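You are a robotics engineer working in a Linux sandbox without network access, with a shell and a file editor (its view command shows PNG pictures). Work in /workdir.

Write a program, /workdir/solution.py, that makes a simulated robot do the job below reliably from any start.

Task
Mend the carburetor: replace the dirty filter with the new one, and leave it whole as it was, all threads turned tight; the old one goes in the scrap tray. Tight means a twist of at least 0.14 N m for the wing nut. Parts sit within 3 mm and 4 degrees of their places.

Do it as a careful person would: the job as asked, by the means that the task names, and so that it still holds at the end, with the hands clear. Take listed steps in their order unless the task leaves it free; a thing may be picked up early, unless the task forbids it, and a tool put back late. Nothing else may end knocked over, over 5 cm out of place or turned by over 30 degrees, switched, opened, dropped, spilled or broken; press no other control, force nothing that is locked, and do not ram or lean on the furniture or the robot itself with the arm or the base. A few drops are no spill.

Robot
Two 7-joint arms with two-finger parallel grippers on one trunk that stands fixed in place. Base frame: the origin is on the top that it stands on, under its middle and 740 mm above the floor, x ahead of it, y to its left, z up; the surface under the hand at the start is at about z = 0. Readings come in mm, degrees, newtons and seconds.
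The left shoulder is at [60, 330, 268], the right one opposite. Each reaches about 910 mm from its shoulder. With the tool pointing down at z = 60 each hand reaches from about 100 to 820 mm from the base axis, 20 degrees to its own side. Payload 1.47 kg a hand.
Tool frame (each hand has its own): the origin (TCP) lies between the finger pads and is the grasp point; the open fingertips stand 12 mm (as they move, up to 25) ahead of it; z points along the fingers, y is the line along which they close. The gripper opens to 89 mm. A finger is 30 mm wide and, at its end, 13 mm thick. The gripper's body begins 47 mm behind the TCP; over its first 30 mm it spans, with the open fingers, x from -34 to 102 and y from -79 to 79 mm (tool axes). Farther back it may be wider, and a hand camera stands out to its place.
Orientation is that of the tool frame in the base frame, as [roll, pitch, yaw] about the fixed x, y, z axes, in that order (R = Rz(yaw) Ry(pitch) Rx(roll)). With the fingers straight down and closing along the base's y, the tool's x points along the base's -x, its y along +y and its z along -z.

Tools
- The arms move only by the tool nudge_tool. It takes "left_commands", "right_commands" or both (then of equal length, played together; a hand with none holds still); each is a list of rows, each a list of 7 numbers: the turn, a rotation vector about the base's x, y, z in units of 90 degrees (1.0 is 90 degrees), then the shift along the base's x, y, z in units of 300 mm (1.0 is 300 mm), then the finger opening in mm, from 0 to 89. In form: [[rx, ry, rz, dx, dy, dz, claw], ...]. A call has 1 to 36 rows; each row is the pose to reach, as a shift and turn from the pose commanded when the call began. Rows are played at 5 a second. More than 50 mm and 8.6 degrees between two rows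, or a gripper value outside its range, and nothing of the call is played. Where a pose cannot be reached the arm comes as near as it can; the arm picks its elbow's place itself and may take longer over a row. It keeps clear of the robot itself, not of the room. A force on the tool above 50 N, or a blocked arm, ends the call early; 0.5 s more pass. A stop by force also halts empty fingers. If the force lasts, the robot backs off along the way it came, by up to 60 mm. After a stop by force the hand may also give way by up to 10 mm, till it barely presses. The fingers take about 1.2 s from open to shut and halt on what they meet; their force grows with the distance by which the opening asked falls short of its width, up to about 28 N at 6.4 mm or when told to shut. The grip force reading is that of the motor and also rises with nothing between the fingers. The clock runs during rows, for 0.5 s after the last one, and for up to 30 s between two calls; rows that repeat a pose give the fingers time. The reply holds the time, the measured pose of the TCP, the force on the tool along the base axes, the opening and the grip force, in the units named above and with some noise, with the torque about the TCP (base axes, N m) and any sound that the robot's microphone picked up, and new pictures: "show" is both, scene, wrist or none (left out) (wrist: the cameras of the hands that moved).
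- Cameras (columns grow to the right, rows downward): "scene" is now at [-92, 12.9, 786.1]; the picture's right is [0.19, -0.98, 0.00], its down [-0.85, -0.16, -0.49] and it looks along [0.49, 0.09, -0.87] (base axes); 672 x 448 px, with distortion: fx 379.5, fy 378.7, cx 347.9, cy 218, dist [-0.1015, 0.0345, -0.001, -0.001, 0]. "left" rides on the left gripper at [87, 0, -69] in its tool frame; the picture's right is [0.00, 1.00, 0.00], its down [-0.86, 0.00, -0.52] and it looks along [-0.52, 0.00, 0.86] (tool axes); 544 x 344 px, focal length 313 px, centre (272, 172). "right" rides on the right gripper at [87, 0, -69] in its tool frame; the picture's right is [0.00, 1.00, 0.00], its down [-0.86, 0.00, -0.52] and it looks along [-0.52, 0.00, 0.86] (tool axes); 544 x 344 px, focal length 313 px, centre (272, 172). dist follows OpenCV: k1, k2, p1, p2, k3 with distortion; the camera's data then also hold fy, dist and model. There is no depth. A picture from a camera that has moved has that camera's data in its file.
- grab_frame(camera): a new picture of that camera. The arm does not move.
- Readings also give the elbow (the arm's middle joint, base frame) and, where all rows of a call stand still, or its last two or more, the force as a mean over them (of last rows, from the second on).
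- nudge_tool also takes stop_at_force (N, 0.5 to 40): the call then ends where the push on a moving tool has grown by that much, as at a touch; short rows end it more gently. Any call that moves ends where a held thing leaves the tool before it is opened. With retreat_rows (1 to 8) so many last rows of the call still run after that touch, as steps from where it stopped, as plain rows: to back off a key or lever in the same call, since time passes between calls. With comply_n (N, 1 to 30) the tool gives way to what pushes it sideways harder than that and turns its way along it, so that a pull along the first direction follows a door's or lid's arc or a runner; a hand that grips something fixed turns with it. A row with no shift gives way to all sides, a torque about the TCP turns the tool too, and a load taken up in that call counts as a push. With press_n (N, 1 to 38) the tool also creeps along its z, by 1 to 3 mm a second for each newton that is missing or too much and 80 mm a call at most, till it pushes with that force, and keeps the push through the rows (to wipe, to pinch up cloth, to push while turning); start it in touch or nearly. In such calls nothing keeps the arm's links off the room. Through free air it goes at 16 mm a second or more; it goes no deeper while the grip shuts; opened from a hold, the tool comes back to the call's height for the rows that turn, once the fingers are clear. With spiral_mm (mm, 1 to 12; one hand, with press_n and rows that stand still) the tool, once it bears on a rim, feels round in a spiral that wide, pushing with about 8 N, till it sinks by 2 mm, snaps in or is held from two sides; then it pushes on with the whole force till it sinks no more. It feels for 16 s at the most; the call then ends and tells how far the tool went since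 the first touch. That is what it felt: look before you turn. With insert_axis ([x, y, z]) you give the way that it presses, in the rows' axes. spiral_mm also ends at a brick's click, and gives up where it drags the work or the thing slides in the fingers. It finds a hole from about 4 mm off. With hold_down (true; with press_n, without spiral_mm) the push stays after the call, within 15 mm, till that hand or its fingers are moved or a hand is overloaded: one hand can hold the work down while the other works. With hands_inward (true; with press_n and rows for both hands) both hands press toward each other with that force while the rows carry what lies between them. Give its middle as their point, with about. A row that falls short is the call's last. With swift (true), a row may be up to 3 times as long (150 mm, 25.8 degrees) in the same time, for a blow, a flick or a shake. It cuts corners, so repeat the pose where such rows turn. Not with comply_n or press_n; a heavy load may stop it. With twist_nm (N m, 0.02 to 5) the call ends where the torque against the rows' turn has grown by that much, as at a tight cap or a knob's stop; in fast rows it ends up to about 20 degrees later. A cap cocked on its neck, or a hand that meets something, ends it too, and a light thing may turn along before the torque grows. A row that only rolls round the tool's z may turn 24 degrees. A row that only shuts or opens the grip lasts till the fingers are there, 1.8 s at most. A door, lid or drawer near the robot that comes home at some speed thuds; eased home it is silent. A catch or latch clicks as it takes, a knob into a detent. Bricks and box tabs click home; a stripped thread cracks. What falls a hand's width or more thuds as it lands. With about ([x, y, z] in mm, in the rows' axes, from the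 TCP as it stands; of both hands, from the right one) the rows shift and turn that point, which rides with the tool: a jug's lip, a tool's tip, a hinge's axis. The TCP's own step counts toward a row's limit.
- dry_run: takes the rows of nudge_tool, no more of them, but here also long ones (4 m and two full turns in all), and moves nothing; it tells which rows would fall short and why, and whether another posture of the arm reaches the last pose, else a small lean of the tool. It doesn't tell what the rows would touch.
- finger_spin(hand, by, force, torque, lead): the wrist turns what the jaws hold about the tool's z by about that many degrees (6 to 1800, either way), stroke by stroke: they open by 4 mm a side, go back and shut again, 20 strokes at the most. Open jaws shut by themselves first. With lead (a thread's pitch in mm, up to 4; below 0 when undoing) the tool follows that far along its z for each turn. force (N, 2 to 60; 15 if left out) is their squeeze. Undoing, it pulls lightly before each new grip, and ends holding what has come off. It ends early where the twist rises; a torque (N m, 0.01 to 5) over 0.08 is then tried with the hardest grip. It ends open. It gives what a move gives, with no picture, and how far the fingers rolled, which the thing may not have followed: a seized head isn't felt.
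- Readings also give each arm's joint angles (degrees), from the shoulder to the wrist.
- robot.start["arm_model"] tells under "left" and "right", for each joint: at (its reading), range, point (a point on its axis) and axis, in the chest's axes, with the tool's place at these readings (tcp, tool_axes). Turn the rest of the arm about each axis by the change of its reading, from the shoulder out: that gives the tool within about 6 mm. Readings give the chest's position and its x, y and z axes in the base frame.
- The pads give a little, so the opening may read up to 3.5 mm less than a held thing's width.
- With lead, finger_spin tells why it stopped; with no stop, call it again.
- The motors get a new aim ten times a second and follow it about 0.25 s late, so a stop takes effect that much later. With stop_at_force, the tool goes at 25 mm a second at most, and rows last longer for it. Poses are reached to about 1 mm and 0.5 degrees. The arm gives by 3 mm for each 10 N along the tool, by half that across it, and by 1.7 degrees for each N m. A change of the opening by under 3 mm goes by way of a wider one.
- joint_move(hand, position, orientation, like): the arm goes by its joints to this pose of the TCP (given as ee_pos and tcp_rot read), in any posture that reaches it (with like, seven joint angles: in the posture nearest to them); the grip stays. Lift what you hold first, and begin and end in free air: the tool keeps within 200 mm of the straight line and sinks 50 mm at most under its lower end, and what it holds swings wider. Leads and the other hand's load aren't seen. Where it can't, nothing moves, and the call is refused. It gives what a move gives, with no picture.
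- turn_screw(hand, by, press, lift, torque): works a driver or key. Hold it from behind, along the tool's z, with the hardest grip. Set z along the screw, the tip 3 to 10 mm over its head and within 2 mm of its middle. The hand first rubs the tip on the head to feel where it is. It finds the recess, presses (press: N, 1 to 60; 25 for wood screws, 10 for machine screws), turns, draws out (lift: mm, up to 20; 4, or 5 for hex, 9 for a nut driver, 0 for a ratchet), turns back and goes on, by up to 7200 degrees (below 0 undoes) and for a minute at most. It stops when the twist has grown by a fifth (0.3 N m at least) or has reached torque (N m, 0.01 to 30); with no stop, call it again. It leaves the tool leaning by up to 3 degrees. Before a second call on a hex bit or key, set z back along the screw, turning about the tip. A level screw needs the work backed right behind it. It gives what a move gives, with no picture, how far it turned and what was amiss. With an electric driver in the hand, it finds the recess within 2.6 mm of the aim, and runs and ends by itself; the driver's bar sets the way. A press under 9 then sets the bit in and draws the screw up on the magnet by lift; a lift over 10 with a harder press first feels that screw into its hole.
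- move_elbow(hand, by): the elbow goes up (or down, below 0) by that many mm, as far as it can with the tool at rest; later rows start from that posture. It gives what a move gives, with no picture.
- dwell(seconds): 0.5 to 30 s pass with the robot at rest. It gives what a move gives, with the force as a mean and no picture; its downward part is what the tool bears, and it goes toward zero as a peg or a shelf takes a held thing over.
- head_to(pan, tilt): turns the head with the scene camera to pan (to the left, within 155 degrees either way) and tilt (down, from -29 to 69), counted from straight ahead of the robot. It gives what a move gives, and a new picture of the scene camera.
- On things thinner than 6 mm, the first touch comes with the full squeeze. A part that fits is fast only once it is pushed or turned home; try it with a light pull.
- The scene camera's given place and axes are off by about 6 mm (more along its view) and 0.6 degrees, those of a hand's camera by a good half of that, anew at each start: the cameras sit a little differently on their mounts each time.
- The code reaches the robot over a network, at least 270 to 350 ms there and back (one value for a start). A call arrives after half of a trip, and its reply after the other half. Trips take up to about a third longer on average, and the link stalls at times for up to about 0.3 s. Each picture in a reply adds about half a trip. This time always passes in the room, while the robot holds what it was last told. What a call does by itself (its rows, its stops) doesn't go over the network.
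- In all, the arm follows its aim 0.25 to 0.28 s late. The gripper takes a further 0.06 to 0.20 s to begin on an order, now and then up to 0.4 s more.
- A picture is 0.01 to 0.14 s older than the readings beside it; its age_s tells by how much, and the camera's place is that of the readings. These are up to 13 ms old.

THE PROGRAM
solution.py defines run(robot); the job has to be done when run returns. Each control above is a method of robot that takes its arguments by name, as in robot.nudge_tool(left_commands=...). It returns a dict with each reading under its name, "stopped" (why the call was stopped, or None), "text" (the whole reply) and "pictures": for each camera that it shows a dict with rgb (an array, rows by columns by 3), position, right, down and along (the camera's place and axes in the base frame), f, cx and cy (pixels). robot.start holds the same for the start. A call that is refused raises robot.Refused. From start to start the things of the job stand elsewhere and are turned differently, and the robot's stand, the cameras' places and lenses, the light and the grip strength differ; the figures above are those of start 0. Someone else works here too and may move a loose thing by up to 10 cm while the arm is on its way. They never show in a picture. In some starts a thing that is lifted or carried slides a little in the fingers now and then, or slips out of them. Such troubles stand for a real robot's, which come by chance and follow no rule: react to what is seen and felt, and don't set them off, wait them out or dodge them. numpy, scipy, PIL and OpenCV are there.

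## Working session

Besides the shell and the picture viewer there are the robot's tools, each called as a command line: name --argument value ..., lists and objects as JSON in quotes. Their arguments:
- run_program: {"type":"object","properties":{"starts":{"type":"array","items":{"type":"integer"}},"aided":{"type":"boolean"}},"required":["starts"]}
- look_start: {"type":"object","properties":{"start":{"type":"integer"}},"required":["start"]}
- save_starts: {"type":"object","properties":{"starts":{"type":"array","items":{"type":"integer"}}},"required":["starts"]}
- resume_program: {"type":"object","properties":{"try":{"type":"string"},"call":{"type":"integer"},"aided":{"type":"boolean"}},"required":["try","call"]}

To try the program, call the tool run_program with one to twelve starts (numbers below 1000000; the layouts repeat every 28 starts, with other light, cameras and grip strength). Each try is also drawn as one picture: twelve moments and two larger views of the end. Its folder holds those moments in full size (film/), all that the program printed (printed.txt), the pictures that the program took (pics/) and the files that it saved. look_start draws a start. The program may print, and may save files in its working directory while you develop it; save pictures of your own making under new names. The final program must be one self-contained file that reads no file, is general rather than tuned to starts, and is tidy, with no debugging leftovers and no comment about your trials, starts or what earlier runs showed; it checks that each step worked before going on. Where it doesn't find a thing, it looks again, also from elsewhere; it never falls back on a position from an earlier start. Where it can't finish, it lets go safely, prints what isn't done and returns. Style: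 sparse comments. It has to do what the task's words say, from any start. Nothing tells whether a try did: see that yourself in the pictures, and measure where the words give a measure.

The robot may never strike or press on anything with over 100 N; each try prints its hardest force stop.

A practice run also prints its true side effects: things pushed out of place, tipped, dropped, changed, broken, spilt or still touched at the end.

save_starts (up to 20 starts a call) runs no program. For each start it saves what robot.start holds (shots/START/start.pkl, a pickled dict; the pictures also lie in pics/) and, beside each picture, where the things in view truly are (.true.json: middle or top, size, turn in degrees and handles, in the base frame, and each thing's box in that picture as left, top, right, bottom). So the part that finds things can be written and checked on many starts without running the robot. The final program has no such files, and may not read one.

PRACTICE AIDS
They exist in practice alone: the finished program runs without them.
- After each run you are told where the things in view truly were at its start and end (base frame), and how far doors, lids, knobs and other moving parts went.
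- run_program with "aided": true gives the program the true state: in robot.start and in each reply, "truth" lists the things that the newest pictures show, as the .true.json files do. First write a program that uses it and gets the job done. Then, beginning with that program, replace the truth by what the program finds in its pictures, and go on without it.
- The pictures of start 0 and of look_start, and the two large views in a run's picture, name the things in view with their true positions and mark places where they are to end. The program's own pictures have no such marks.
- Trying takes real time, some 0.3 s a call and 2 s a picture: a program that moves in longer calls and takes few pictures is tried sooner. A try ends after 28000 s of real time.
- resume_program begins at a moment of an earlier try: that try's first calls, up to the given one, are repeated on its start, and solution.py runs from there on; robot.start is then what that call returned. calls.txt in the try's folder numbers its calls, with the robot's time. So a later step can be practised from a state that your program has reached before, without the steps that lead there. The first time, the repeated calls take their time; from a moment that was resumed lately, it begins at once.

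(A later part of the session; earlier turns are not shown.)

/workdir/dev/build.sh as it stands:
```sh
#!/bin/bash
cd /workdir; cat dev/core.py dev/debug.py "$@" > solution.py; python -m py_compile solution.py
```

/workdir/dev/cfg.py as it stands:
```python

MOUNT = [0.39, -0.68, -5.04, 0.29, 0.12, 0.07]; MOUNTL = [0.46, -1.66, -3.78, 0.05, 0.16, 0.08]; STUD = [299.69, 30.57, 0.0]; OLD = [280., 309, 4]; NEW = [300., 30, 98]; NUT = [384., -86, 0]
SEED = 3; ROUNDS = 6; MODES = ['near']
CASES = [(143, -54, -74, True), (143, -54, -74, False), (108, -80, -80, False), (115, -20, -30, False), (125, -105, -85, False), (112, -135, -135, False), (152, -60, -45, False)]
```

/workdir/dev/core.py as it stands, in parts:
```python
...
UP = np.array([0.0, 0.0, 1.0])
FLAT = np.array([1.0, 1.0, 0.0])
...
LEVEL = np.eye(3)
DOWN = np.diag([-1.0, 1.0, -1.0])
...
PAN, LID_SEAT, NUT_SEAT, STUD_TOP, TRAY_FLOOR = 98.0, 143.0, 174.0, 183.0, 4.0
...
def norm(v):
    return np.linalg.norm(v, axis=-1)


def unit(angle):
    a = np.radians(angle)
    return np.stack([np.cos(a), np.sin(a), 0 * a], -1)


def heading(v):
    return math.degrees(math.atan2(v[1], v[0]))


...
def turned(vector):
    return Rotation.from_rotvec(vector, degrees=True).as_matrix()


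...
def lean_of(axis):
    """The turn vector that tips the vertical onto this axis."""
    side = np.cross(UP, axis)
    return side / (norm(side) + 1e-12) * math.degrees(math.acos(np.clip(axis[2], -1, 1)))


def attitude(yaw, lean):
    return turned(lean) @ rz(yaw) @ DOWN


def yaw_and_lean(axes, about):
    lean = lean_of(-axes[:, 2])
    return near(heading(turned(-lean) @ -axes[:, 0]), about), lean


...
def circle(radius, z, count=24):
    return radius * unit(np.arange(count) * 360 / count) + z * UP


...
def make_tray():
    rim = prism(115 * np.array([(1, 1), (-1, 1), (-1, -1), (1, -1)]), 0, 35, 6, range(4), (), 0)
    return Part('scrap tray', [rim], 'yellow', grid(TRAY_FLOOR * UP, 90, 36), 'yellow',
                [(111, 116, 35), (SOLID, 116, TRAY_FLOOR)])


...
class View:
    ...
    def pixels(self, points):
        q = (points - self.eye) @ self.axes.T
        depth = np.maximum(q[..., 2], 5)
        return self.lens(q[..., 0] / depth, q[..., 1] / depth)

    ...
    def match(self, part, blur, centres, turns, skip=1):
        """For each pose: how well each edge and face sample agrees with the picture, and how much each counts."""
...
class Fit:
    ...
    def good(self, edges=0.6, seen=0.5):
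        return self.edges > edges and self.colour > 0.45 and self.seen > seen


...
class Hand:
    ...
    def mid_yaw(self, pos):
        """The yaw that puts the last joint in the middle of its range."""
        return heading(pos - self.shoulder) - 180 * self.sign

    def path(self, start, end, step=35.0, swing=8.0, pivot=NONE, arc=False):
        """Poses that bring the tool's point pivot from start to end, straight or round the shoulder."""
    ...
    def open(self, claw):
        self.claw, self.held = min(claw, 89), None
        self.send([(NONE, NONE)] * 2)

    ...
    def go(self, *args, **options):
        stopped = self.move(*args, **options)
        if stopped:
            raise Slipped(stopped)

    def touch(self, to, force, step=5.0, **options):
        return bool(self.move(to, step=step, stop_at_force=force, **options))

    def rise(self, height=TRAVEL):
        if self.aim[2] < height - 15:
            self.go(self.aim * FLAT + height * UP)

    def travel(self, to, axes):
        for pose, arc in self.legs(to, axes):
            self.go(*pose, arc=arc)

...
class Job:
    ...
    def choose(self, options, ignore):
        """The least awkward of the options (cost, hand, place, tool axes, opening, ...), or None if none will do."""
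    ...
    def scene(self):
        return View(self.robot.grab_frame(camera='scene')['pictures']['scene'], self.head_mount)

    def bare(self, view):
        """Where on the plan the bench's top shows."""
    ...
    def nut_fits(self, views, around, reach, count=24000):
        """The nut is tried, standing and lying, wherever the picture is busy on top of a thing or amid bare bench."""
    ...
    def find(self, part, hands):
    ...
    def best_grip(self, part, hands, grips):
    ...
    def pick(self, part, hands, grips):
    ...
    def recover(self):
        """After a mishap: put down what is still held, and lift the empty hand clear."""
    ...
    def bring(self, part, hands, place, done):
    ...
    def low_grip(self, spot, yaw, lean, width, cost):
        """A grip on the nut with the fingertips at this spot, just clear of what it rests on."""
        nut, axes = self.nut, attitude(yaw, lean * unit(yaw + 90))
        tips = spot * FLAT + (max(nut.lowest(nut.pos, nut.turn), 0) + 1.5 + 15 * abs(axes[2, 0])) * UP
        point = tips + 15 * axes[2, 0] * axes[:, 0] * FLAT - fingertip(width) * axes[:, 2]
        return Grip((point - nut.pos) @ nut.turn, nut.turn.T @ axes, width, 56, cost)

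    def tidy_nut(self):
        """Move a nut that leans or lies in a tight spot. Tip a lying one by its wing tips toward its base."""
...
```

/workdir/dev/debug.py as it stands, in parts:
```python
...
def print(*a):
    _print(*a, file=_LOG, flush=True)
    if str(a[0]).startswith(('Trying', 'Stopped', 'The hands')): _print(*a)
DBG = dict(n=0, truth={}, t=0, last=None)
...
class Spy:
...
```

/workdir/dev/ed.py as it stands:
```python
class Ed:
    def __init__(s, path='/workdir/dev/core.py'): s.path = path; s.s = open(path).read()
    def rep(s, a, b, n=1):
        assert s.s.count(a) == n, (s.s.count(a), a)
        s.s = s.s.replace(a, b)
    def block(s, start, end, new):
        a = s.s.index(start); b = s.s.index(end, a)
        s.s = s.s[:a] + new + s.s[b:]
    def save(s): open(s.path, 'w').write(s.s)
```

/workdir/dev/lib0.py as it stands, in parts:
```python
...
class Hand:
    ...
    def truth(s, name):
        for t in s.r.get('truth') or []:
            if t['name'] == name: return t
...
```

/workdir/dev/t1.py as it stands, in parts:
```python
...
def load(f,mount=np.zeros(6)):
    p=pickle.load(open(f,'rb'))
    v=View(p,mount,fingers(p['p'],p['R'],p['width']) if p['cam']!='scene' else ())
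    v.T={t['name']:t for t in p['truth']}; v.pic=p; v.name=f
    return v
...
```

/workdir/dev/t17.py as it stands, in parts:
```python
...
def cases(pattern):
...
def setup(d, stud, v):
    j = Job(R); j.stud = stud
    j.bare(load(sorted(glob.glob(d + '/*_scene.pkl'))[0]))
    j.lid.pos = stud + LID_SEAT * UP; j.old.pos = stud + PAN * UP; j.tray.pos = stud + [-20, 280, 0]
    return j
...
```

```bash
cd /workdir; cp dev/core.py dev/core_v4.py; cat > dev/e2.py <<'E'
import sys; sys.path.insert(0, '/workdir/dev')
from ed import Ed
e = Ed()
e.rep("""NUT_RESTS = np.array([(0, 0, 0)] * 3 + [(51, 39, 5.7), (51, -39, 5.7), (90, 16, 7.3), (90, -16, 7.3), (120, 0, 11.3)])
""", """NUT_RESTS = np.array([(0, 0, 0)] * 3 + [(51, 39, 5.7), (51, -39, 5.7), (90, 16, 7.3), (90, -16, 7.3),
                                        (120, 0, 11.3), (180, 0, 19)])
""")
e.rep("count=24000", "count=27000")
e.rep("""        along, tilt, angle = heading(nut.turn[:, 2]), nut.tilt, 0
""", """        along, tilt = heading(nut.turn[:, 2 if nut.tilt < 150 else 1]), nut.tilt
""")
e.rep("else max(tilt - 90, 0)", "else np.clip(tilt - 90, 0, 40)")
e.save()
E
python dev/e2.py
cat > dev/t25.py <<'E'
import sys; sys.path.insert(0, '/workdir/dev')
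from t17 import *
from multiprocessing import Pool
def one(a):
    d, stud, f = a
    v = load(f); j = setup(d, stud, v)
    t = v.truth.get('wing nut')
    if v.d['cam'] == 'scene' or not t: return None
    true = np.array(t['centre'])
    ax = v.axes[2] * 0.86 + v.axes[1] * 0.08
    around = (v.eye - ax * v.eye[2] / ax[2]) * FLAT
    if np.abs(true - around)[:2].max() > 150: return None
    fits = j.nut_fits([v], around, 150)
    if not fits: return f, t['tilt'], None, 999, ''
    x = fits[0]
    return f, t['tilt'], norm(lean_of(x.turn[:, 2])), norm(x.pos + 9.5 * x.turn[:, 2] - true), ' | '.join(f't{norm(lean_of(x.turn[:, 2])):.0f} sc{x.score:.2f} e{x.edges:.2f} c{x.colour:.2f}' for x in fits[:4])
if __name__ == '__main__':
    cs = list(itertools.chain(*(cases(p) for p in sys.argv[1:])))
    with Pool(4) as p: out = [o for o in p.map(one, cs) if o]
    bad = 0
    for f, tt, ft, err, txt in out:
        wrong = ft is None or abs(tt - ft) > 12 or err > 6
        bad += wrong
        if wrong or tt > 150: print('BAD' if wrong else 'ok ', f[14:], tt, f'{err:.1f}', txt)
    print(len(out), 'cases', bad, 'wrong')
E
nproc; OMP_NUM_THREADS=1 timeout 560 python dev/t25.py '/workdir/runs/041_*' '/workdir/runs/040_*' '/workdir/runs/039_*'
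```

```text
2
BAD 041_start143/049_right.pkl 180 0.6 t0 sc0.15 e0.68 c0.99 | t0 sc0.15 e0.68 c0.99 | t0 sc0.12 e0.63 c0.75 | t0 sc0.12 e0.62 c0.75
BAD 041_start143/050_right.pkl 180 0.6 t0 sc0.17 e0.71 c0.99 | t0 sc0.17 e0.70 c0.99 | t51 sc0.14 e0.61 c0.97 | t51 sc0.14 e0.62 c0.97
BAD 041_start143/051_right.pkl 180 2.7 t0 sc0.14 e0.74 c0.98 | t0 sc0.14 e0.74 c0.98 | t0 sc0.13 e0.64 c0.78 | t0 sc0.13 e0.64 c0.78
BAD 041_start143/052_right.pkl 180 1.9 t0 sc0.16 e0.75 c0.97 | t0 sc0.16 e0.73 c0.97 | t0 sc0.15 e0.66 c0.79 | t0 sc0.15 e0.65 c0.79
BAD 041_start143/053_right.pkl 180 0.8 t0 sc0.17 e0.72 c0.98 | t0 sc0.17 e0.72 c0.98 | t51 sc0.15 e0.68 c0.98 | t51 sc0.14 e0.60 c0.97
BAD 041_start143/054_right.pkl 180 0.5 t0 sc0.15 e0.69 c1.00 | t0 sc0.15 e0.69 c1.00 | t0 sc0.15 e0.68 c1.00 | t0 sc0.13 e0.65 c0.78
BAD 041_start143/055_right.pkl 180 1.2 t0 sc0.18 e0.71 c1.00 | t0 sc0.18 e0.70 c1.00 | t51 sc0.13 e0.64 c0.74 | t0 sc0.11 e0.53 c1.00
BAD 041_start143/056_right.pkl 180 0.7 t0 sc0.15 e0.68 c0.98 | t0 sc0.15 e0.68 c0.98 | t0 sc0.13 e0.66 c0.75 | t0 sc0.13 e0.66 c0.75
BAD 041_start143/057_right.pkl 180 0.8 t0 sc0.17 e0.72 c0.99 | t0 sc0.17 e0.72 c0.99 | t51 sc0.14 e0.62 c0.97 | t51 sc0.13 e0.60 c0.96
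BAD 041_start143/059_right.pkl 180 0.5 t0 sc0.15 e0.68 c0.98 | t0 sc0.15 e0.69 c0.98 | t0 sc0.13 e0.66 c0.78 | t0 sc0.13 e0.66 c0.78
BAD 041_start143/065_right.pkl 180 1.1 t0 sc0.15 e0.67 c0.99 | t0 sc0.15 e0.67 c0.99 | t0 sc0.15 e0.67 c0.99 | t0 sc0.13 e0.61 c0.76
BAD 041_start143/066_right.pkl 180 0.5 t0 sc0.17 e0.70 c0.98 | t0 sc0.17 e0.73 c0.98 | t51 sc0.14 e0.65 c0.97 | t51 sc0.14 e0.66 c0.99
BAD 041_start143/067_right.pkl 180 1.6 t0 sc0.15 e0.72 c0.96 | t0 sc0.14 e0.72 c0.96 | t0 sc0.14 e0.65 c0.78 | t0 sc0.14 e0.64 c0.77
BAD 041_start143/068_right.pkl 180 1.9 t0 sc0.16 e0.73 c0.97 | t0 sc0.16 e0.72 c0.97 | t0 sc0.16 e0.72 c0.97 | t0 sc0.14 e0.64 c0.79
BAD 041_start143/069_right.pkl 180 0.6 t0 sc0.18 e0.73 c0.98 | t0 sc0.18 e0.73 c0.98 | t51 sc0.15 e0.69 c1.00 | t51 sc0.15 e0.69 c1.00
BAD 041_start143/070_right.pkl 180 1.7 t0 sc0.14 e0.71 c0.97 | t0 sc0.14 e0.68 c0.97 | t0 sc0.12 e0.59 c0.74 | t0 sc0.12 e0.59 c0.74
BAD 041_start143/072_right.pkl 180 1.6 t0 sc0.15 e0.71 c0.99 | t0 sc0.15 e0.70 c0.99 | t0 sc0.15 e0.70 c0.99 | t0 sc0.13 e0.63 c0.76
BAD 041_start143/073_right.pkl 180 0.7 t0 sc0.17 e0.68 c0.97 | t0 sc0.17 e0.67 c0.97 | t51 sc0.14 e0.65 c0.98 | t90 sc0.14 e0.61 c0.98
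BAD 041_start143/075_right.pkl 180 0.6 t0 sc0.17 e0.69 c0.98 | t0 sc0.17 e0.70 c0.98 | t51 sc0.15 e0.67 c0.99 | t51 sc0.14 e0.65 c0.97
BAD 041_start143/076_right.pkl 180 0.5 t0 sc0.14 e0.73 c0.91 | t0 sc0.14 e0.72 c0.91 | t0 sc0.14 e0.72 c0.91 | t0 sc0.13 e0.64 c0.76
BAD 041_start143/081_right.pkl 180 0.6 t0 sc0.17 e0.73 c0.99 | t0 sc0.17 e0.72 c0.99 | t51 sc0.15 e0.66 c0.92 | t90 sc0.14 e0.61 c0.97
BAD 041_start143/082_right.pkl 180 0.5 t0 sc0.15 e0.71 c0.98 | t0 sc0.15 e0.71 c0.98 | t0 sc0.15 e0.71 c0.98 | t0 sc0.13 e0.65 c0.74
BAD 041_start143/084_right.pkl 180 1.2 t0 sc0.16 e0.70 c0.99 | t0 sc0.16 e0.70 c0.99 | t0 sc0.16 e0.71 c0.99 | t0 sc0.12 e0.58 c0.75
BAD 041_start143/085_right.pkl 180 0.8 t0 sc0.17 e0.70 c0.99 | t0 sc0.17 e0.71 c0.99 | t51 sc0.15 e0.68 c0.99 | t90 sc0.14 e0.57 c0.98
BAD 041_start143/086_right.pkl 180 1.9 t0 sc0.15 e0.73 c0.97 | t0 sc0.15 e0.73 c0.97 | t0 sc0.15 e0.73 c0.97 | t0 sc0.13 e0.63 c0.78
BAD 041_start143/087_right.pkl 180 1.4 t0 sc0.15 e0.73 c0.97 | t0 sc0.15 e0.73 c0.97 | t0 sc0.14 e0.66 c0.78 | t0 sc0.14 e0.66 c0.78
BAD 041_start143/088_right.pkl 180 0.5 t0 sc0.18 e0.71 c0.99 | t0 sc0.18 e0.71 c0.99 | t51 sc0.15 e0.69 c0.98 | t51 sc0.15 e0.70 c0.98
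115 cases 27 wrong
```

```bash
cd /workdir; cat > dev/e2.py <<'E'
import sys; sys.path.insert(0, '/workdir/dev')
from ed import Ed
e = Ed()
e.rep("""def lean_of(axis):
    \"\"\"The turn vector that tips the vertical onto this axis.\"\"\"
    side = np.cross(UP, axis)
    return side / (norm(side) + 1e-12) * math.degrees(math.acos(np.clip(axis[2], -1, 1)))
""", """def tilt_of(axis):
    return math.degrees(math.acos(np.clip(axis[2], -1, 1)))


def lean_of(axis):
    \"\"\"The turn vector that tips the vertical onto this axis.\"\"\"
    return tilt_of(axis) * unit(heading(axis) + 90)
""")
e.rep("return norm(lean_of(self.turn[:, 2]))", "return tilt_of(self.turn[:, 2])")
e.save()
E
python dev/e2.py
OMP_NUM_THREADS=1 timeout 560 python dev/t25.py '/workdir/runs/041_start143'
```

```text
ok  041_start143/049_right.pkl 180 0.6 t180 sc0.15 e0.68 c0.99 | t180 sc0.15 e0.68 c0.99 | t180 sc0.15 e0.68 c0.99 | t0 sc0.12 e0.63 c0.75
ok  041_start143/050_right.pkl 180 0.6 t180 sc0.17 e0.69 c0.99 | t180 sc0.17 e0.68 c0.99 | t51 sc0.14 e0.62 c0.97 | t51 sc0.14 e0.61 c0.97
ok  041_start143/051_right.pkl 180 2.7 t180 sc0.14 e0.74 c0.98 | t180 sc0.14 e0.74 c0.98 | t0 sc0.13 e0.64 c0.78 | t0 sc0.13 e0.64 c0.78
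ok  041_start143/052_right.pkl 180 2.0 t180 sc0.16 e0.73 c0.98 | t180 sc0.16 e0.74 c0.97 | t0 sc0.15 e0.66 c0.79 | t0 sc0.15 e0.65 c0.79
ok  041_start143/053_right.pkl 180 0.8 t180 sc0.17 e0.73 c0.98 | t180 sc0.17 e0.72 c0.98 | t51 sc0.15 e0.67 c0.98 | t51 sc0.14 e0.61 c0.98
ok  041_start143/054_right.pkl 180 0.5 t180 sc0.15 e0.69 c1.00 | t180 sc0.15 e0.69 c1.00 | t0 sc0.13 e0.65 c0.78 | t0 sc0.13 e0.65 c0.78
ok  041_start143/055_right.pkl 180 1.2 t180 sc0.18 e0.71 c1.00 | t180 sc0.18 e0.71 c1.00 | t180 sc0.18 e0.70 c1.00 | t51 sc0.13 e0.65 c0.74
ok  041_start143/056_right.pkl 180 0.7 t180 sc0.15 e0.68 c0.98 | t180 sc0.15 e0.69 c0.98 | t0 sc0.13 e0.66 c0.75 | t0 sc0.13 e0.66 c0.75
ok  041_start143/057_right.pkl 180 0.9 t180 sc0.17 e0.72 c0.99 | t180 sc0.17 e0.72 c0.99 | t51 sc0.14 e0.62 c0.97 | t51 sc0.14 e0.61 c0.97
ok  041_start143/059_right.pkl 180 0.5 t180 sc0.15 e0.68 c0.98 | t180 sc0.15 e0.69 c0.98 | t0 sc0.13 e0.66 c0.78 | t0 sc0.13 e0.66 c0.78
ok  041_start143/065_right.pkl 180 1.1 t180 sc0.15 e0.67 c0.99 | t180 sc0.15 e0.67 c0.99 | t0 sc0.12 e0.63 c0.76 | t0 sc0.12 e0.63 c0.76
ok  041_start143/066_right.pkl 180 0.5 t180 sc0.17 e0.71 c0.98 | t180 sc0.17 e0.73 c0.98 | t51 sc0.14 e0.65 c0.97 | t51 sc0.14 e0.65 c0.97
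ok  041_start143/067_right.pkl 180 1.6 t180 sc0.15 e0.73 c0.96 | t180 sc0.14 e0.72 c0.96 | t0 sc0.14 e0.65 c0.78 | t0 sc0.14 e0.65 c0.78
ok  041_start143/068_right.pkl 180 1.9 t180 sc0.16 e0.73 c0.97 | t180 sc0.16 e0.73 c0.97 | t0 sc0.14 e0.64 c0.79 | t0 sc0.14 e0.64 c0.79
ok  041_start143/069_right.pkl 180 0.6 t180 sc0.18 e0.73 c0.98 | t180 sc0.18 e0.73 c0.98 | t51 sc0.15 e0.68 c1.00 | t51 sc0.14 e0.64 c0.95
ok  041_start143/070_right.pkl 180 1.7 t180 sc0.14 e0.69 c0.97 | t180 sc0.14 e0.69 c0.97 | t0 sc0.12 e0.60 c0.74 | t0 sc0.12 e0.60 c0.74
ok  041_start143/072_right.pkl 180 1.7 t180 sc0.15 e0.71 c0.99 | t180 sc0.15 e0.71 c0.99 | t0 sc0.13 e0.63 c0.76 | t0 sc0.13 e0.60 c0.76
ok  041_start143/073_right.pkl 180 0.7 t180 sc0.17 e0.68 c0.97 | t180 sc0.17 e0.67 c0.97 | t51 sc0.14 e0.65 c0.98 | t90 sc0.14 e0.61 c0.98
ok  041_start143/075_right.pkl 180 0.6 t180 sc0.17 e0.70 c0.98 | t180 sc0.17 e0.70 c0.98 | t51 sc0.15 e0.68 c0.99 | t51 sc0.15 e0.68 c0.99
ok  041_start143/076_right.pkl 180 0.5 t180 sc0.14 e0.72 c0.91 | t180 sc0.14 e0.72 c0.91 | t0 sc0.13 e0.64 c0.76 | t0 sc0.13 e0.64 c0.76
ok  041_start143/081_right.pkl 180 0.6 t180 sc0.17 e0.73 c0.99 | t180 sc0.17 e0.72 c0.99 | t51 sc0.15 e0.66 c0.92 | t90 sc0.15 e0.61 c0.97
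ok  041_start143/082_right.pkl 180 0.5 t180 sc0.15 e0.72 c0.98 | t180 sc0.15 e0.71 c0.98 | t180 sc0.15 e0.71 c0.98 | t0 sc0.13 e0.65 c0.74
ok  041_start143/084_right.pkl 180 1.2 t180 sc0.16 e0.70 c0.99 | t180 sc0.16 e0.72 c0.99 | t0 sc0.12 e0.58 c0.75 | t0 sc0.12 e0.58 c0.75
ok  041_start143/085_right.pkl 180 0.8 t180 sc0.17 e0.70 c0.99 | t180 sc0.17 e0.71 c0.99 | t51 sc0.15 e0.69 c0.99 | t90 sc0.14 e0.56 c0.98
ok  041_start143/086_right.pkl 180 1.9 t180 sc0.15 e0.73 c0.97 | t180 sc0.15 e0.73 c0.97 | t180 sc0.15 e0.72 c0.97 | t0 sc0.13 e0.63 c0.78
ok  041_start143/087_right.pkl 180 1.4 t180 sc0.15 e0.72 c0.97 | t180 sc0.15 e0.74 c0.97 | t0 sc0.14 e0.66 c0.78 | t0 sc0.14 e0.67 c0.78
ok  041_start143/088_right.pkl 180 0.5 t180 sc0.18 e0.71 c0.99 | t180 sc0.18 e0.71 c0.99 | t51 sc0.15 e0.69 c0.98 | t51 sc0.15 e0.69 c0.98
35 cases 0 wrong
```

```bash
cd /workdir; sed -i 's/if wrong or tt > 150: print/if wrong: print/' dev/t25.py; sed -i 's/Pool(4)/Pool(2)/' dev/t25.py; time OMP_NUM_THREADS=1 timeout 575 python dev/t25.py '/workdir/runs/041_*' '/workdir/runs/040_*' '/workdir/runs/039_*' '/workdir/runs/03[2-8]_*'
```

```text
159 cases 0 wrong
real	1m55.292s
user	3m27.934s
sys	0m4.923s
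```

```bash
cd /workdir; grep -h '^track.*scrap tray\|scrap tray is no' runs/03[2-9]_*/log.txt runs/04*/log.txt | grep -o 'track [0-9.]* \|e[01]\.[0-9]* c[0-9.]* s[0-9.]*\|RAISED' | paste - - | sort -k3 | head -20; python - <<'P'
import sys; sys.path.insert(0,'/workdir/dev')
from ov import *
v = load('/workdir/runs/041_start137/021_left.pkl'); t = make_tray()
pos = np.array(v.truth['air scrap']['top'])*FLAT
img = np.ascontiguousarray(v.picture['rgb'][..., ::-1]); img = cv2.resize(img, None, fx=2, fy=2)
e, w, _, _ = v.match(t, 0.7, pos[None], LEVEL[None])
x, y = v.pixels(pos + t.edges[:, :3])
for a, b, ww, ee in zip(x, y, w[0], e[0]):
    if ww > 0.2: cv2.circle(img, (int(2*a), int(2*b)), 3, (0,255,0) if ee > 0.2 else (0,0,255), -1)
cv2.imwrite('/workdir/dev/v.png', img)
P
```

```text
track 9.5 	e0.63 c1.00 s0.25
track 9.6 	e0.69 c0.98 s0.25
track 5.5 	e0.87 c0.98 s0.28
track 6.5 	e0.89 c1.00 s0.25
track 9.5 	e0.90 c1.00 s0.25
track 9.0 	e0.91 c1.00 s0.22
track 7.5 	e0.91 c1.00 s0.25
track 9.3 	e0.91 c1.00 s0.25
track 10.6 	e0.91 c1.00 s0.28
track 3.4 	e0.91 c1.00 s0.28
track 10.0 	e0.92 c1.00 s0.28
track 3.3 	e0.92 c1.00 s0.28
track 3.1 	e0.93 c1.00 s0.19
track 9.6 	e0.94 c0.99 s0.25
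track 2.4 	e0.94 c1.00 s0.25
track 3.4 	e0.94 c1.00 s0.25
track 3.5 	e0.94 c1.00 s0.25
track 6.5 	e0.94 c1.00 s0.25
track 7.4 	e0.94 c1.00 s0.25
track 2.5 	e0.94 c1.00 s0.28
```

View /workdir/dev/v.png

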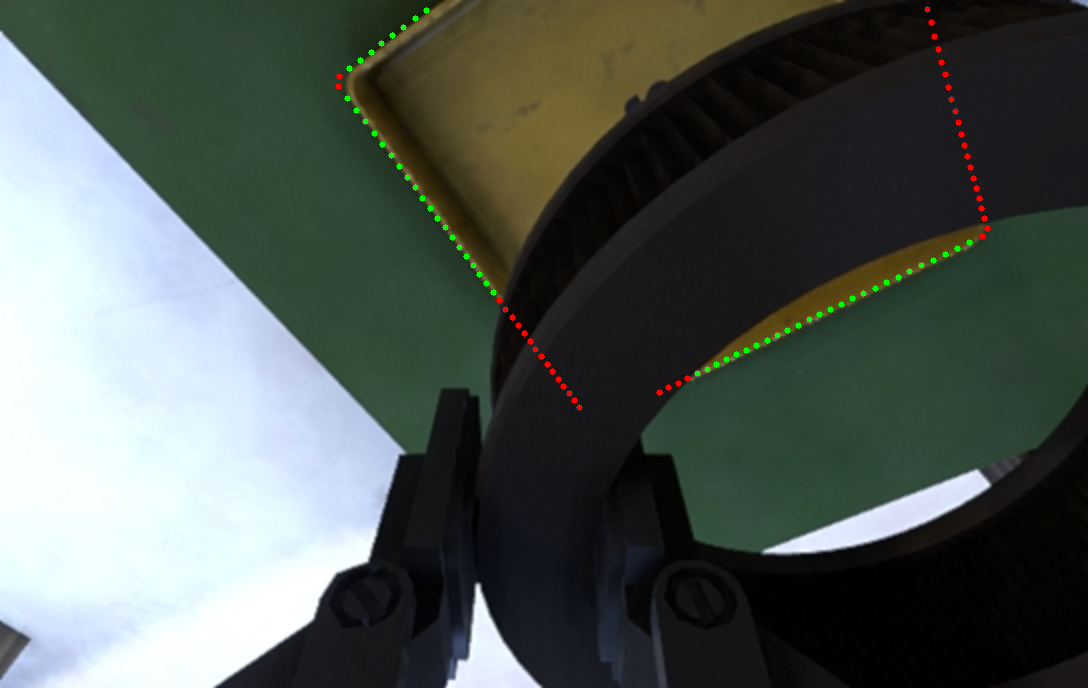

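```bash
cd /workdir; cat > dev/e2.py <<'E'
import sys; sys.path.insert(0, '/workdir/dev')
from ed import Ed
e = Ed()
e.rep("if not fit.good(seen=0.08):", "if not fit.good(0.45 if part is self.tray else 0.6, 0.08):")
e.rep("""    def bring(self, part, hands, place, done):
        for _ in range(8):
            try:
                self.find(part, hands)
""", """    def bring(self, part, hands, place, done):
        for _ in range(ATTEMPTS):
            try:
                if part is self.old:
                    self.find(self.tray, hands)
                self.find(part, hands)
""")
e.rep("""        self.find(self.tray, [hand])
        self.bring(self.old""", """        self.bring(self.old""")
e.rep("""        nut = self.nut
        for _ in range(8):
""", """        nut = self.nut
        for _ in range(ATTEMPTS):
""")
e.rep("ELBOW_LIMIT = -108.0\n", "ELBOW_LIMIT = -108.0\nATTEMPTS = 20\n")
e.save()
E
python dev/e2.py
for f in runs/0[1-4]*/log.txt; do awk -v f=$f '/Trying again: the .* slipped out/{s=$0; sub(/Trying again: the /,"",s); sub(/ slipped out./,"",s); want=1} want && /^find/{ i=index($0,"TRUE"); print f, s, "->", substr($0,i,50); want=0}' $f; done | cut -c6-
```

```text
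021_start45/log.txt lid -> TRUE [402.0, -436.0, 16.0] yaw 87.0 tilt 0 err [ 1
021_start45/log.txt wing nut -> TRUE [361.0, -272.0, 7.0] yaw -91.0 tilt 90 err [ 
021_start48/log.txt wing nut -> TRUE [408.0, -159.0, 10.0] yaw -91.0 tilt 0 err [ 
027_start45/log.txt wing nut -> TRUE [392.0, -208.0, 10.0] yaw 110.0 tilt 0 err [ 
028_start61/log.txt dirty filter -> TRUE [266.0, 45.0, 129.0] yaw 89.0 tilt 0 err [ 1.
028_start61/log.txt new filter -> TRUE [287.0, -167.0, 25.0] yaw 85.0 tilt 0 err [ 1
028_start62/log.txt dirty filter -> TRUE [333.0, 141.0, 129.0] yaw 90.0 tilt 0 err [ 1
028_start77/log.txt lid -> TRUE [438.0, -149.0, 16.0] yaw 95.0 tilt 0 err [-0
028_start77/log.txt lid -> TRUE [438.0, -149.0, 16.0] yaw 90.0 tilt 0 err [-0
031_start66/log.txt lid -> TRUE [397.0, -430.0, 16.0] yaw 84.0 tilt 0 err [ 0
031_start66/log.txt wing nut -> TRUE [448.0, -284.0, 10.0] yaw -160.0 tilt 0 err [
031_start75/log.txt wing nut -> TRUE [430.0, -157.0, 6.0] yaw -169.0 tilt 120 err 
032_start82/log.txt lid -> TRUE [385.0, -183.0, 16.0] yaw 87.0 tilt 0 err [-0
032_start83/log.txt new filter -> TRUE [390.0, -121.0, 25.0] yaw -175.0 tilt 0 err [
032_start87/log.txt wing nut -> TRUE [420.0, -119.0, 10.0] yaw -100.0 tilt 0 err [
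032_start92/log.txt lid -> TRUE [422.0, -286.0, 16.0] yaw 87.0 tilt 0 err [-0
039_start112/log.txt new filter -> TRUE [381.0, -97.0, 25.0] yaw -38.0 tilt 0 err [1.
039_start113/log.txt wing nut -> TRUE [388.0, -150.0, 10.0] yaw -105.0 tilt 0 err [
039_start115/log.txt lid -> TRUE [400.0, -442.0, 16.0] yaw 93.0 tilt 0 err [-0
039_start115/log.txt lid -> TRUE [399.0, -442.0, 16.0] yaw 94.0 tilt 0 err [-1
039_start123/log.txt lid -> TRUE [409.0, -376.0, 16.0] yaw 84.0 tilt 0 err [-0
041_start137/log.txt wing nut -> TRUE [350.0, -188.0, 6.0] yaw 74.0 tilt 120 err [-
041_start143/log.txt wing nut -> TRUE [413.0, -129.0, 10.0] yaw 79.0 tilt 0 err [ 0
041_start143/log.txt wing nut -> TRUE [361.0, -116.0, 6.0] yaw 79.0 tilt 120 err [ 
041_start143/log.txt wing nut -> TRUE [347.0, -158.0, 10.0] yaw -2.0 tilt 180 err [
041_start144/log.txt lid -> TRUE [299.0, 31.0, 159.0] yaw 90.0 tilt 0 err [ 0.
```

```bash
cd /workdir; cat dev/x_nut.py; grep -n '^calibrate' runs/041_start143/log.txt; sed -n 384,396p runs/041_start143/log.txt | cut -c1-200; grep -n -B3 -A8 'left the tool' runs/041_start143/calls.txt | cut -c1-150 | tail -40; head -5 runs/041_start143/calls.txt | cut -c1-200
```

```text
def run(robot):
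    r = Spy(robot); job = Job(r); nut = job.nut; h = job.right
    job.right.mount = np.array(MOUNT); job.left.mount = np.array(MOUNTL); job.stud = np.array(STUD)
    job.lid.pos = job.stud + LID_SEAT * UP; job.old.pos = np.array(OLD); job.new.pos = job.stud + PAN * UP; job.tray.pos = job.stud + [-20, 280, 0]
    job.nut.pos = np.array(NUT); job.bare(job.scene())
    try: job.put_nut_on()
    except (Stuck, Slipped) as e: print('Stopped', e)
    job.stand_clear()
19:calibrate  right mount [0.93, -1.74, -1.83, 0.17, 0.11, 0.04] stud [300.52, 29.7, 0.0]
153:calibrate  left mount [1.45, 2.58, 2.7, -0.19, -0.05, -0.04] stud [300.52, 29.7, 0.0]
  . r nudge 8  [396.1, -194.5, 261.2] a-218 l0 w 37.7 F [-0.5 -0.7 -1. ] Mz 0.01 j3 -2 j7 61 el 4 t 490.4
  . r nudge 26  [391.0, -191.3, 259.3] a-180 l17 w 25.6 F [-0.9  0.1 -0.4] Mz -0.02 j3 -16 j7 13 el -4 t 492.9
     >> heard: thud
     >> stopped in row 9 (right hand): the held thing left the tool; the commanded pose is now the measured one
Trying again: the wing nut slipped out.
  . r nudge 2  [391.0, -191.0, 259.4] a-180 l17 w 47.4 F [-0.3  0.2  0.1] Mz 0.01 j3 -16 j7 13 el -4 t 494.5
recover  wing nut [ 366.5 -183.6  234.8] yaw 66 tilt 65.5 e0.87 c0.92 s1.00 TRUE [347.0, -158.0, 10.0] yaw -2.0 tilt 180 err [ 28.1 -26.9 228.8]
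  . r nudge 4  [427.4, -184.1, 260.9] a-180 l0 w 79.6 F [ 0.4  0.1 -0.2] Mz 0.03 j3 -8 j7 23 el 40 t 496.4
  pic 49 right
  search wing nut [ 344.7 -157.7    0. ] t0 e0.63 c0.75 s1.00 sc0.12 | [ 344.6 -157.7    0. ] t0 e0.62 c0.75 s1.00 sc0.12 | [351.  -44.7 109.7] t51 e0.51 c0.99 s1.00 sc0.10 1.7s
settle False wing nut None yaw 66 tilt 65.5 e0.63 c0.75 s1.00 TRUE [347.0, -158.0, 10.0] yaw -2.0 tilt 180 err [-347.  158.  -10.]
  . r nudge 13  [344.5, -95.5, 261.1] a-90 l0 w 79.6 F [-0.4 -0.6  0. ] Mz 0.0 j3 -6 j7 -48 el 27 t 501.7
   pred 0 el 28 vs 27 dq [ 1  0 -1  0 -1  0  0]
1 2.1 s joint_move
2 4.7 s joint_move
3 5.1 s grab_frame
4 11.6 s nudge_tool
5 11.9 s grab_frame
```

```bash
cd /workdir; grep -n ' 49[0-9]\.[0-9] s' runs/041_start143/calls.txt; cat > dev/cfg143.py <<'E'

MOUNT = [0.93, -1.74, -1.83, 0.17, 0.11, 0.04]; MOUNTL = [1.45, 2.58, 2.7, -0.19, -0.05, -0.04]; STUD = [300.52, 29.7, 0.0]; OLD = [282., 309, 4]; NEW = [300., 30, 98]; NUT = [366., -183, 0]
SEED = 3; ROUNDS = 6; MODES = ['near']
E
bash dev/build.sh dev/cfg143.py dev/x_nut.py
```

```text
245:245 490.4 s nudge_tool
246:246 492.9 s nudge_tool
247:247 494.5 s nudge_tool
248:248 496.4 s nudge_tool
249:249 496.7 s grab_frame
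```

resume_program --try "041_start143" --call 248 --aided true

```text
start 143: the program ran to its end; ended at 756 s after 125 calls; force stops 0; side effects: none; picture: runs/042_start143/film.png
truly, at the start (base frame, mm): new filter middle [292.0, -227.0, 25.0], turned -101.0 degrees; air cleaner top middle [300.0, 30.0, 159.0], turned 90.0 degrees; wing nut middle [300.0, 30.0, 184.0], turned 90.0 degrees; dirty filter middle [300.0, 30.0, 123.0], turned 90.0 degrees; air scrap top [280.0, 310.0, 4.0], turned 90.0 degrees
truly, at the end (base frame, mm): new filter middle [300.0, 30.0, 123.0], turned -102.0 degrees; air cleaner top middle [301.0, 30.0, 158.0], turned 92.0 degrees; wing nut middle [300.0, 30.0, 183.0], turned 50.0 degrees; dirty filter middle [281.0, 308.0, 29.0], turned 91.0 degrees; air scrap top [280.0, 310.0, 4.0], turned 90.0 degrees
Trying again: the wing nut slipped out.
```

```bash
cd /workdir; grep -v 'nudge\|pic \|pred' runs/042_start143/log.txt | cut -c1-190 | head -70
```

```text
  search wing nut [ 274.4 -255.4    0. ] t0 e0.67 c0.96 s1.00 sc0.17 | [ 274.5 -255.4    0. ] t0 e0.67 c0.96 s1.00 sc0.17 | [ 274.4 -255.4    0. ] t0 e0.69 c0.96 s1.00 sc0.16 1.1s
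  search wing nut [ 275.3 -255.9    0. ] t0 e0.73 c0.99 s1.00 sc0.17 | [ 275.4 -255.9    0. ] t0 e0.72 c0.99 s1.00 sc0.17 | [ 275.4 -255.9    0. ] t0 e0.72 c0.99 s1.00 sc0.17 1.1s
settle True wing nut [ 275.3 -255.9    0. ] yaw -148 tilt 0.0 e0.73 c0.99 s1.00 TRUE [274.0, -257.0, 10.0] yaw 32.0 tilt 0 err [ 1.3  1.1 -0.5]
find  wing nut [ 275.3 -255.9    0. ] yaw -148 tilt 0.0 e0.73 c0.99 s1.00 TRUE [274.0, -257.0, 10.0] yaw 32.0 tilt 0 err [ 1.3  1.1 -0.5]
track 0.6 wing nut [ 275.9 -255.7    0. ] yaw -148 tilt 0.0 e0.70 c1.00 s1.00 TRUE [274.0, -257.0, 10.0] yaw 32.0 tilt 0 err [ 1.9  1.3 -0.5]
free_spot [ 380. -175.    0.] wing nut [ 280.1 -250.    11.6] yaw 0 tilt 0.0 e0.70 c1.00 s1.00 TRUE [279.0, -252.0, 21.0] yaw 33.0 tilt 1 err [1.1 2.  0.1]
     >> stopped in row 7 (right hand): the force on the tool changed by as much as was asked; the commanded pose now lies on the row's line, as far along as the tool got
lower 0.1 wing nut [ 381.4 -174.4    0.1] yaw -1 tilt 0.2 e0.70 c1.00 s1.00 TRUE [380.0, -176.0, 10.0] yaw 32.0 tilt 1 err [ 1.4  1.6 -0.4]
  search wing nut [ 381.6 -174.9    0. ] t0 e0.71 c0.99 s1.00 sc0.17 | [ 381.6 -174.9    0. ] t0 e0.72 c0.99 s1.00 sc0.17 | [ 378.5 -178.    19. ] t180 e0.53 c0.99 s1.00 sc0.11 1.0s
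settle True wing nut [ 381.6 -174.9    0. ] yaw -149 tilt 0.0 e0.72 c0.99 s1.00 TRUE [380.0, -176.0, 10.0] yaw 32.0 tilt 0 err [ 1.6  1.1 -0.5]
find  wing nut [ 381.6 -174.9    0. ] yaw -149 tilt 0.0 e0.72 c0.99 s1.00 TRUE [380.0, -176.0, 10.0] yaw 32.0 tilt 0 err [ 1.6  1.1 -0.5]
track 0.7 wing nut [ 381.6 -175.6    0. ] yaw -149 tilt 0.0 e0.83 c1.00 s1.00 TRUE [380.0, -176.0, 10.0] yaw 32.0 tilt 0 err [ 1.6  0.4 -0.5]
     >> heard: thud
     >> stopped in row 2 (right hand): the held thing left the tool; the commanded pose is now the measured one
Trying again: the wing nut slipped out.
recover  wing nut [ 379.7 -172.1  230.2] yaw -147 tilt 0.1 e0.83 c1.00 s1.00 TRUE [375.0, -177.0, 10.0] yaw 28.0 tilt 0 err [  4.7   4.8 229.7]
  search wing nut [ 376.2 -176.2    0. ] t0 e0.74 c1.00 s1.00 sc0.17 | [ 376.1 -176.2    0. ] t0 e0.74 c1.00 s1.00 sc0.17 | [ 376.5 -176.    19. ] t180 e0.66 c0.88 s1.00 sc0.11 1.0s
settle True wing nut [ 376.2 -176.2    0. ] yaw 27 tilt 0.0 e0.74 c1.00 s1.00 TRUE [375.0, -177.0, 10.0] yaw 28.0 tilt 0 err [ 1.2  0.8 -0.5]
find  wing nut [ 376.2 -176.2    0. ] yaw 27 tilt 0.0 e0.74 c1.00 s1.00 TRUE [375.0, -177.0, 10.0] yaw 28.0 tilt 0 err [ 1.2  0.8 -0.5]
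track 0.5 wing nut [ 375.9 -176.6    0. ] yaw 28 tilt 0.0 e0.80 c1.00 s1.00 TRUE [375.0, -177.0, 10.0] yaw 28.0 tilt 0 err [ 0.9  0.4 -0.5]
check_hold  wing nut [301.2  29.5 234.3] yaw 176 tilt 0.2 e0.72 c1.00 s1.00 TRUE [302.0, 30.0, 244.0] yaw 176.0 tilt 0 err [-0.8 -0.5 -0.2] off [-0.2 -0.3 27.7]
check_hold  wing nut [300.4  28.6 191.1] yaw 176 tilt 0.2 e0.67 c1.00 s1.00 TRUE [301.0, 28.0, 200.0] yaw 176.0 tilt 0 err [-0.6  0.6  0.6] off [-0.4  0.1 27.5]
     >> stopped in row 7 (right hand): the force on the tool changed by as much as was asked; the commanded pose now lies on the row's line, as far along as the tool got
lower 0.1 wing nut [301.1  30.  182.6] yaw 176 tilt 0.1 e0.67 c1.00 s1.00 TRUE [300.0, 30.0, 191.0] yaw 176.0 tilt 0 err [ 1.1 -0.   1.1]
     >> stopped in row 4 (right hand): the force on the tool changed by as much as was asked; the commanded pose now lies on the row's line, as far along as the tool got
     >> stopped in row 3 (right hand): the force on the tool changed by as much as was asked; the commanded pose now lies on the row's line, as far along as the tool got
     >> stopped in row 3 (right hand): the force on the tool changed by as much as was asked; the commanded pose now lies on the row's line, as far along as the tool got
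nut_holds True wing nut [300.   30.9 181.2] yaw -94 tilt 0.4 e0.67 c1.00 s1.00 TRUE [300.0, 30.0, 191.0] yaw -93.0 tilt 0 err [ 0.1  0.8 -0.3]
nut_on_stud True wing nut [300.5  29.7 181. ] yaw 87 tilt 0.0 e0.77 c0.96 s1.00 TRUE [300.0, 30.0, 191.0] yaw -93.0 tilt 0 err [ 0.5 -0.3 -0.5]
     >> stopped in row 5 (right hand): the torque grew by the amount asked; the commanded pose is now the measured one
tighten True 
nut_on_stud True wing nut [300.5  29.7 174. ] yaw 50 tilt 0.0 e0.75 c1.00 s1.00 TRUE [300.0, 30.0, 183.0] yaw 50.0 tilt 0 err [ 0.5 -0.3  0.5]
  . r joint 0  [396.2, -565.4, 380.3] a-105 l0 w 70.0 F [-0.4 -0.5  0.1] Mz 0.03 j3 -48 j7 -96 el 15 t 756.0
```

```bash
cd /workdir; cat > dev/x_flip.py <<'E'

def run(robot):
    r = Spy(robot); job = Job(r); nut = job.nut; h = job.right
    job.right.mount = np.array(MOUNT); job.stud = np.array(STUD)
    job.lid.pos = job.stud + LID_SEAT * UP; job.old.pos = np.array(OLD); job.new.pos = np.array(NEW); job.tray.pos = job.stud + [-20, 280, 0]
    job.nut.pos = np.array(NUT); job.bare(job.scene())
    rng = np.random.default_rng(SEED)
    def spot_for(z, lean):
        for _ in range(20):
            spot = np.array([rng.uniform(330, 450), rng.uniform(-330, -200), z])
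            opts = [(rng.uniform(0, 300), h, spot, attitude(yaw, lean * unit(yaw + 90)), 48) for yaw in h.mid_yaw(spot) + np.arange(-150, 151, 15)]
            best = job.choose(opts, nut)
            if best: return best[2:4]
    flips = 0
    try:
        for i in range(30):
          try:
            job.find(nut, [h])
            if nut.tilt > 150:
                print('#### UPSIDE DOWN', DBG['truth'].get('wing nut')); flips += 1
                job.bring(nut, job.hands, job.set_aside, job.is_aside)
                print('#### RIGHTED', DBG['truth'].get('wing nut'))
                if flips >= ROUNDS: break
            elif nut.tilt < 20:
                wing = heading(nut.turn[:, 0])
                job.pick(nut, [h], [job.low_grip(nut.pos + 7 * unit(wing + s), wing + s + 180, -20, 36, 0) for s in (90, -90)])
                h.travel(*spot_for(rng.uniform(34, 40), 60))
                h.open(60); h.go(h.aim - 60 * h.axes[:, 2]); h.rise()
            elif nut.tilt > 70:
                along = heading(nut.turn[:, 2]); tilt = nut.tilt; tips = nut.pos + 14 * nut.turn[:, 2]
                g = [job.low_grip(tips + 3 * unit(along), along + 180, 60 if tilt < 105 else 45, 36, 0)]
                if job.best_grip(nut, [h], g) is None or job.best_grip(nut, [h], g)[1] is not h:
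                    g = [job.low_grip(tips - 8 * unit(along), along, -25 if tilt < 105 else 0, 36, 0)]
                job.pick(nut, [h], g)
                turn = turned((180 - tilt) * unit(along + 90)); yaw, lean = yaw_and_lean(turn @ h.axes, h.yaw)
                lean = lean @ unit(yaw + 90)
                pos, axes = spot_for(60, lean)
                h.travel(pos, axes); h.touch(pos * FLAT, 2, 1.5)
                print('#### SET', lean, DBG['truth'].get('wing nut'))
                h.open(60); h.go(h.aim - 60 * h.axes[:, 2]); h.rise()
            else:
                job.tidy_nut()
          except Slipped as e:
            print('Trying again', e); job.recover()
    except (Stuck, Slipped) as e: print('Stopped', e)
E
sed -i 's/ROUNDS = 6/ROUNDS = 3/' dev/cfg.py; bash dev/build.sh dev/cfg.py dev/x_flip.py
```

```text
(no output)
```

resume_program --try "033_start100" --call 199 --aided true

```text
start 100: the program ran to its end; ended at 528 s after 55 calls; force stops 0; side effects: air nut is still touched; picture: runs/043_start100/film.png
truly, at the start (base frame, mm): new filter middle [368.0, -196.0, 25.0], turned -109.0 degrees; air cleaner top middle [300.0, 30.0, 159.0], turned 90.0 degrees; wing nut middle [300.0, 30.0, 184.0], turned 90.0 degrees; dirty filter middle [300.0, 30.0, 123.0], turned 90.0 degrees; air scrap top [280.0, 310.0, 4.0], turned 90.0 degrees
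truly, at the end (base frame, mm): new filter middle [301.0, 29.0, 123.0], turned -110.0 degrees; air cleaner top middle [301.0, 30.0, 159.0], turned 90.0 degrees; wing nut middle [432.0, -269.0, 241.0], turned 159.0 degrees; dirty filter middle [280.0, 310.0, 29.0], turned -2.0 degrees; air scrap top [280.0, 310.0, 4.0], turned 90.0 degrees
Trying again: no room to set the wing nut down.
Stopped the hand cannot get clear
```

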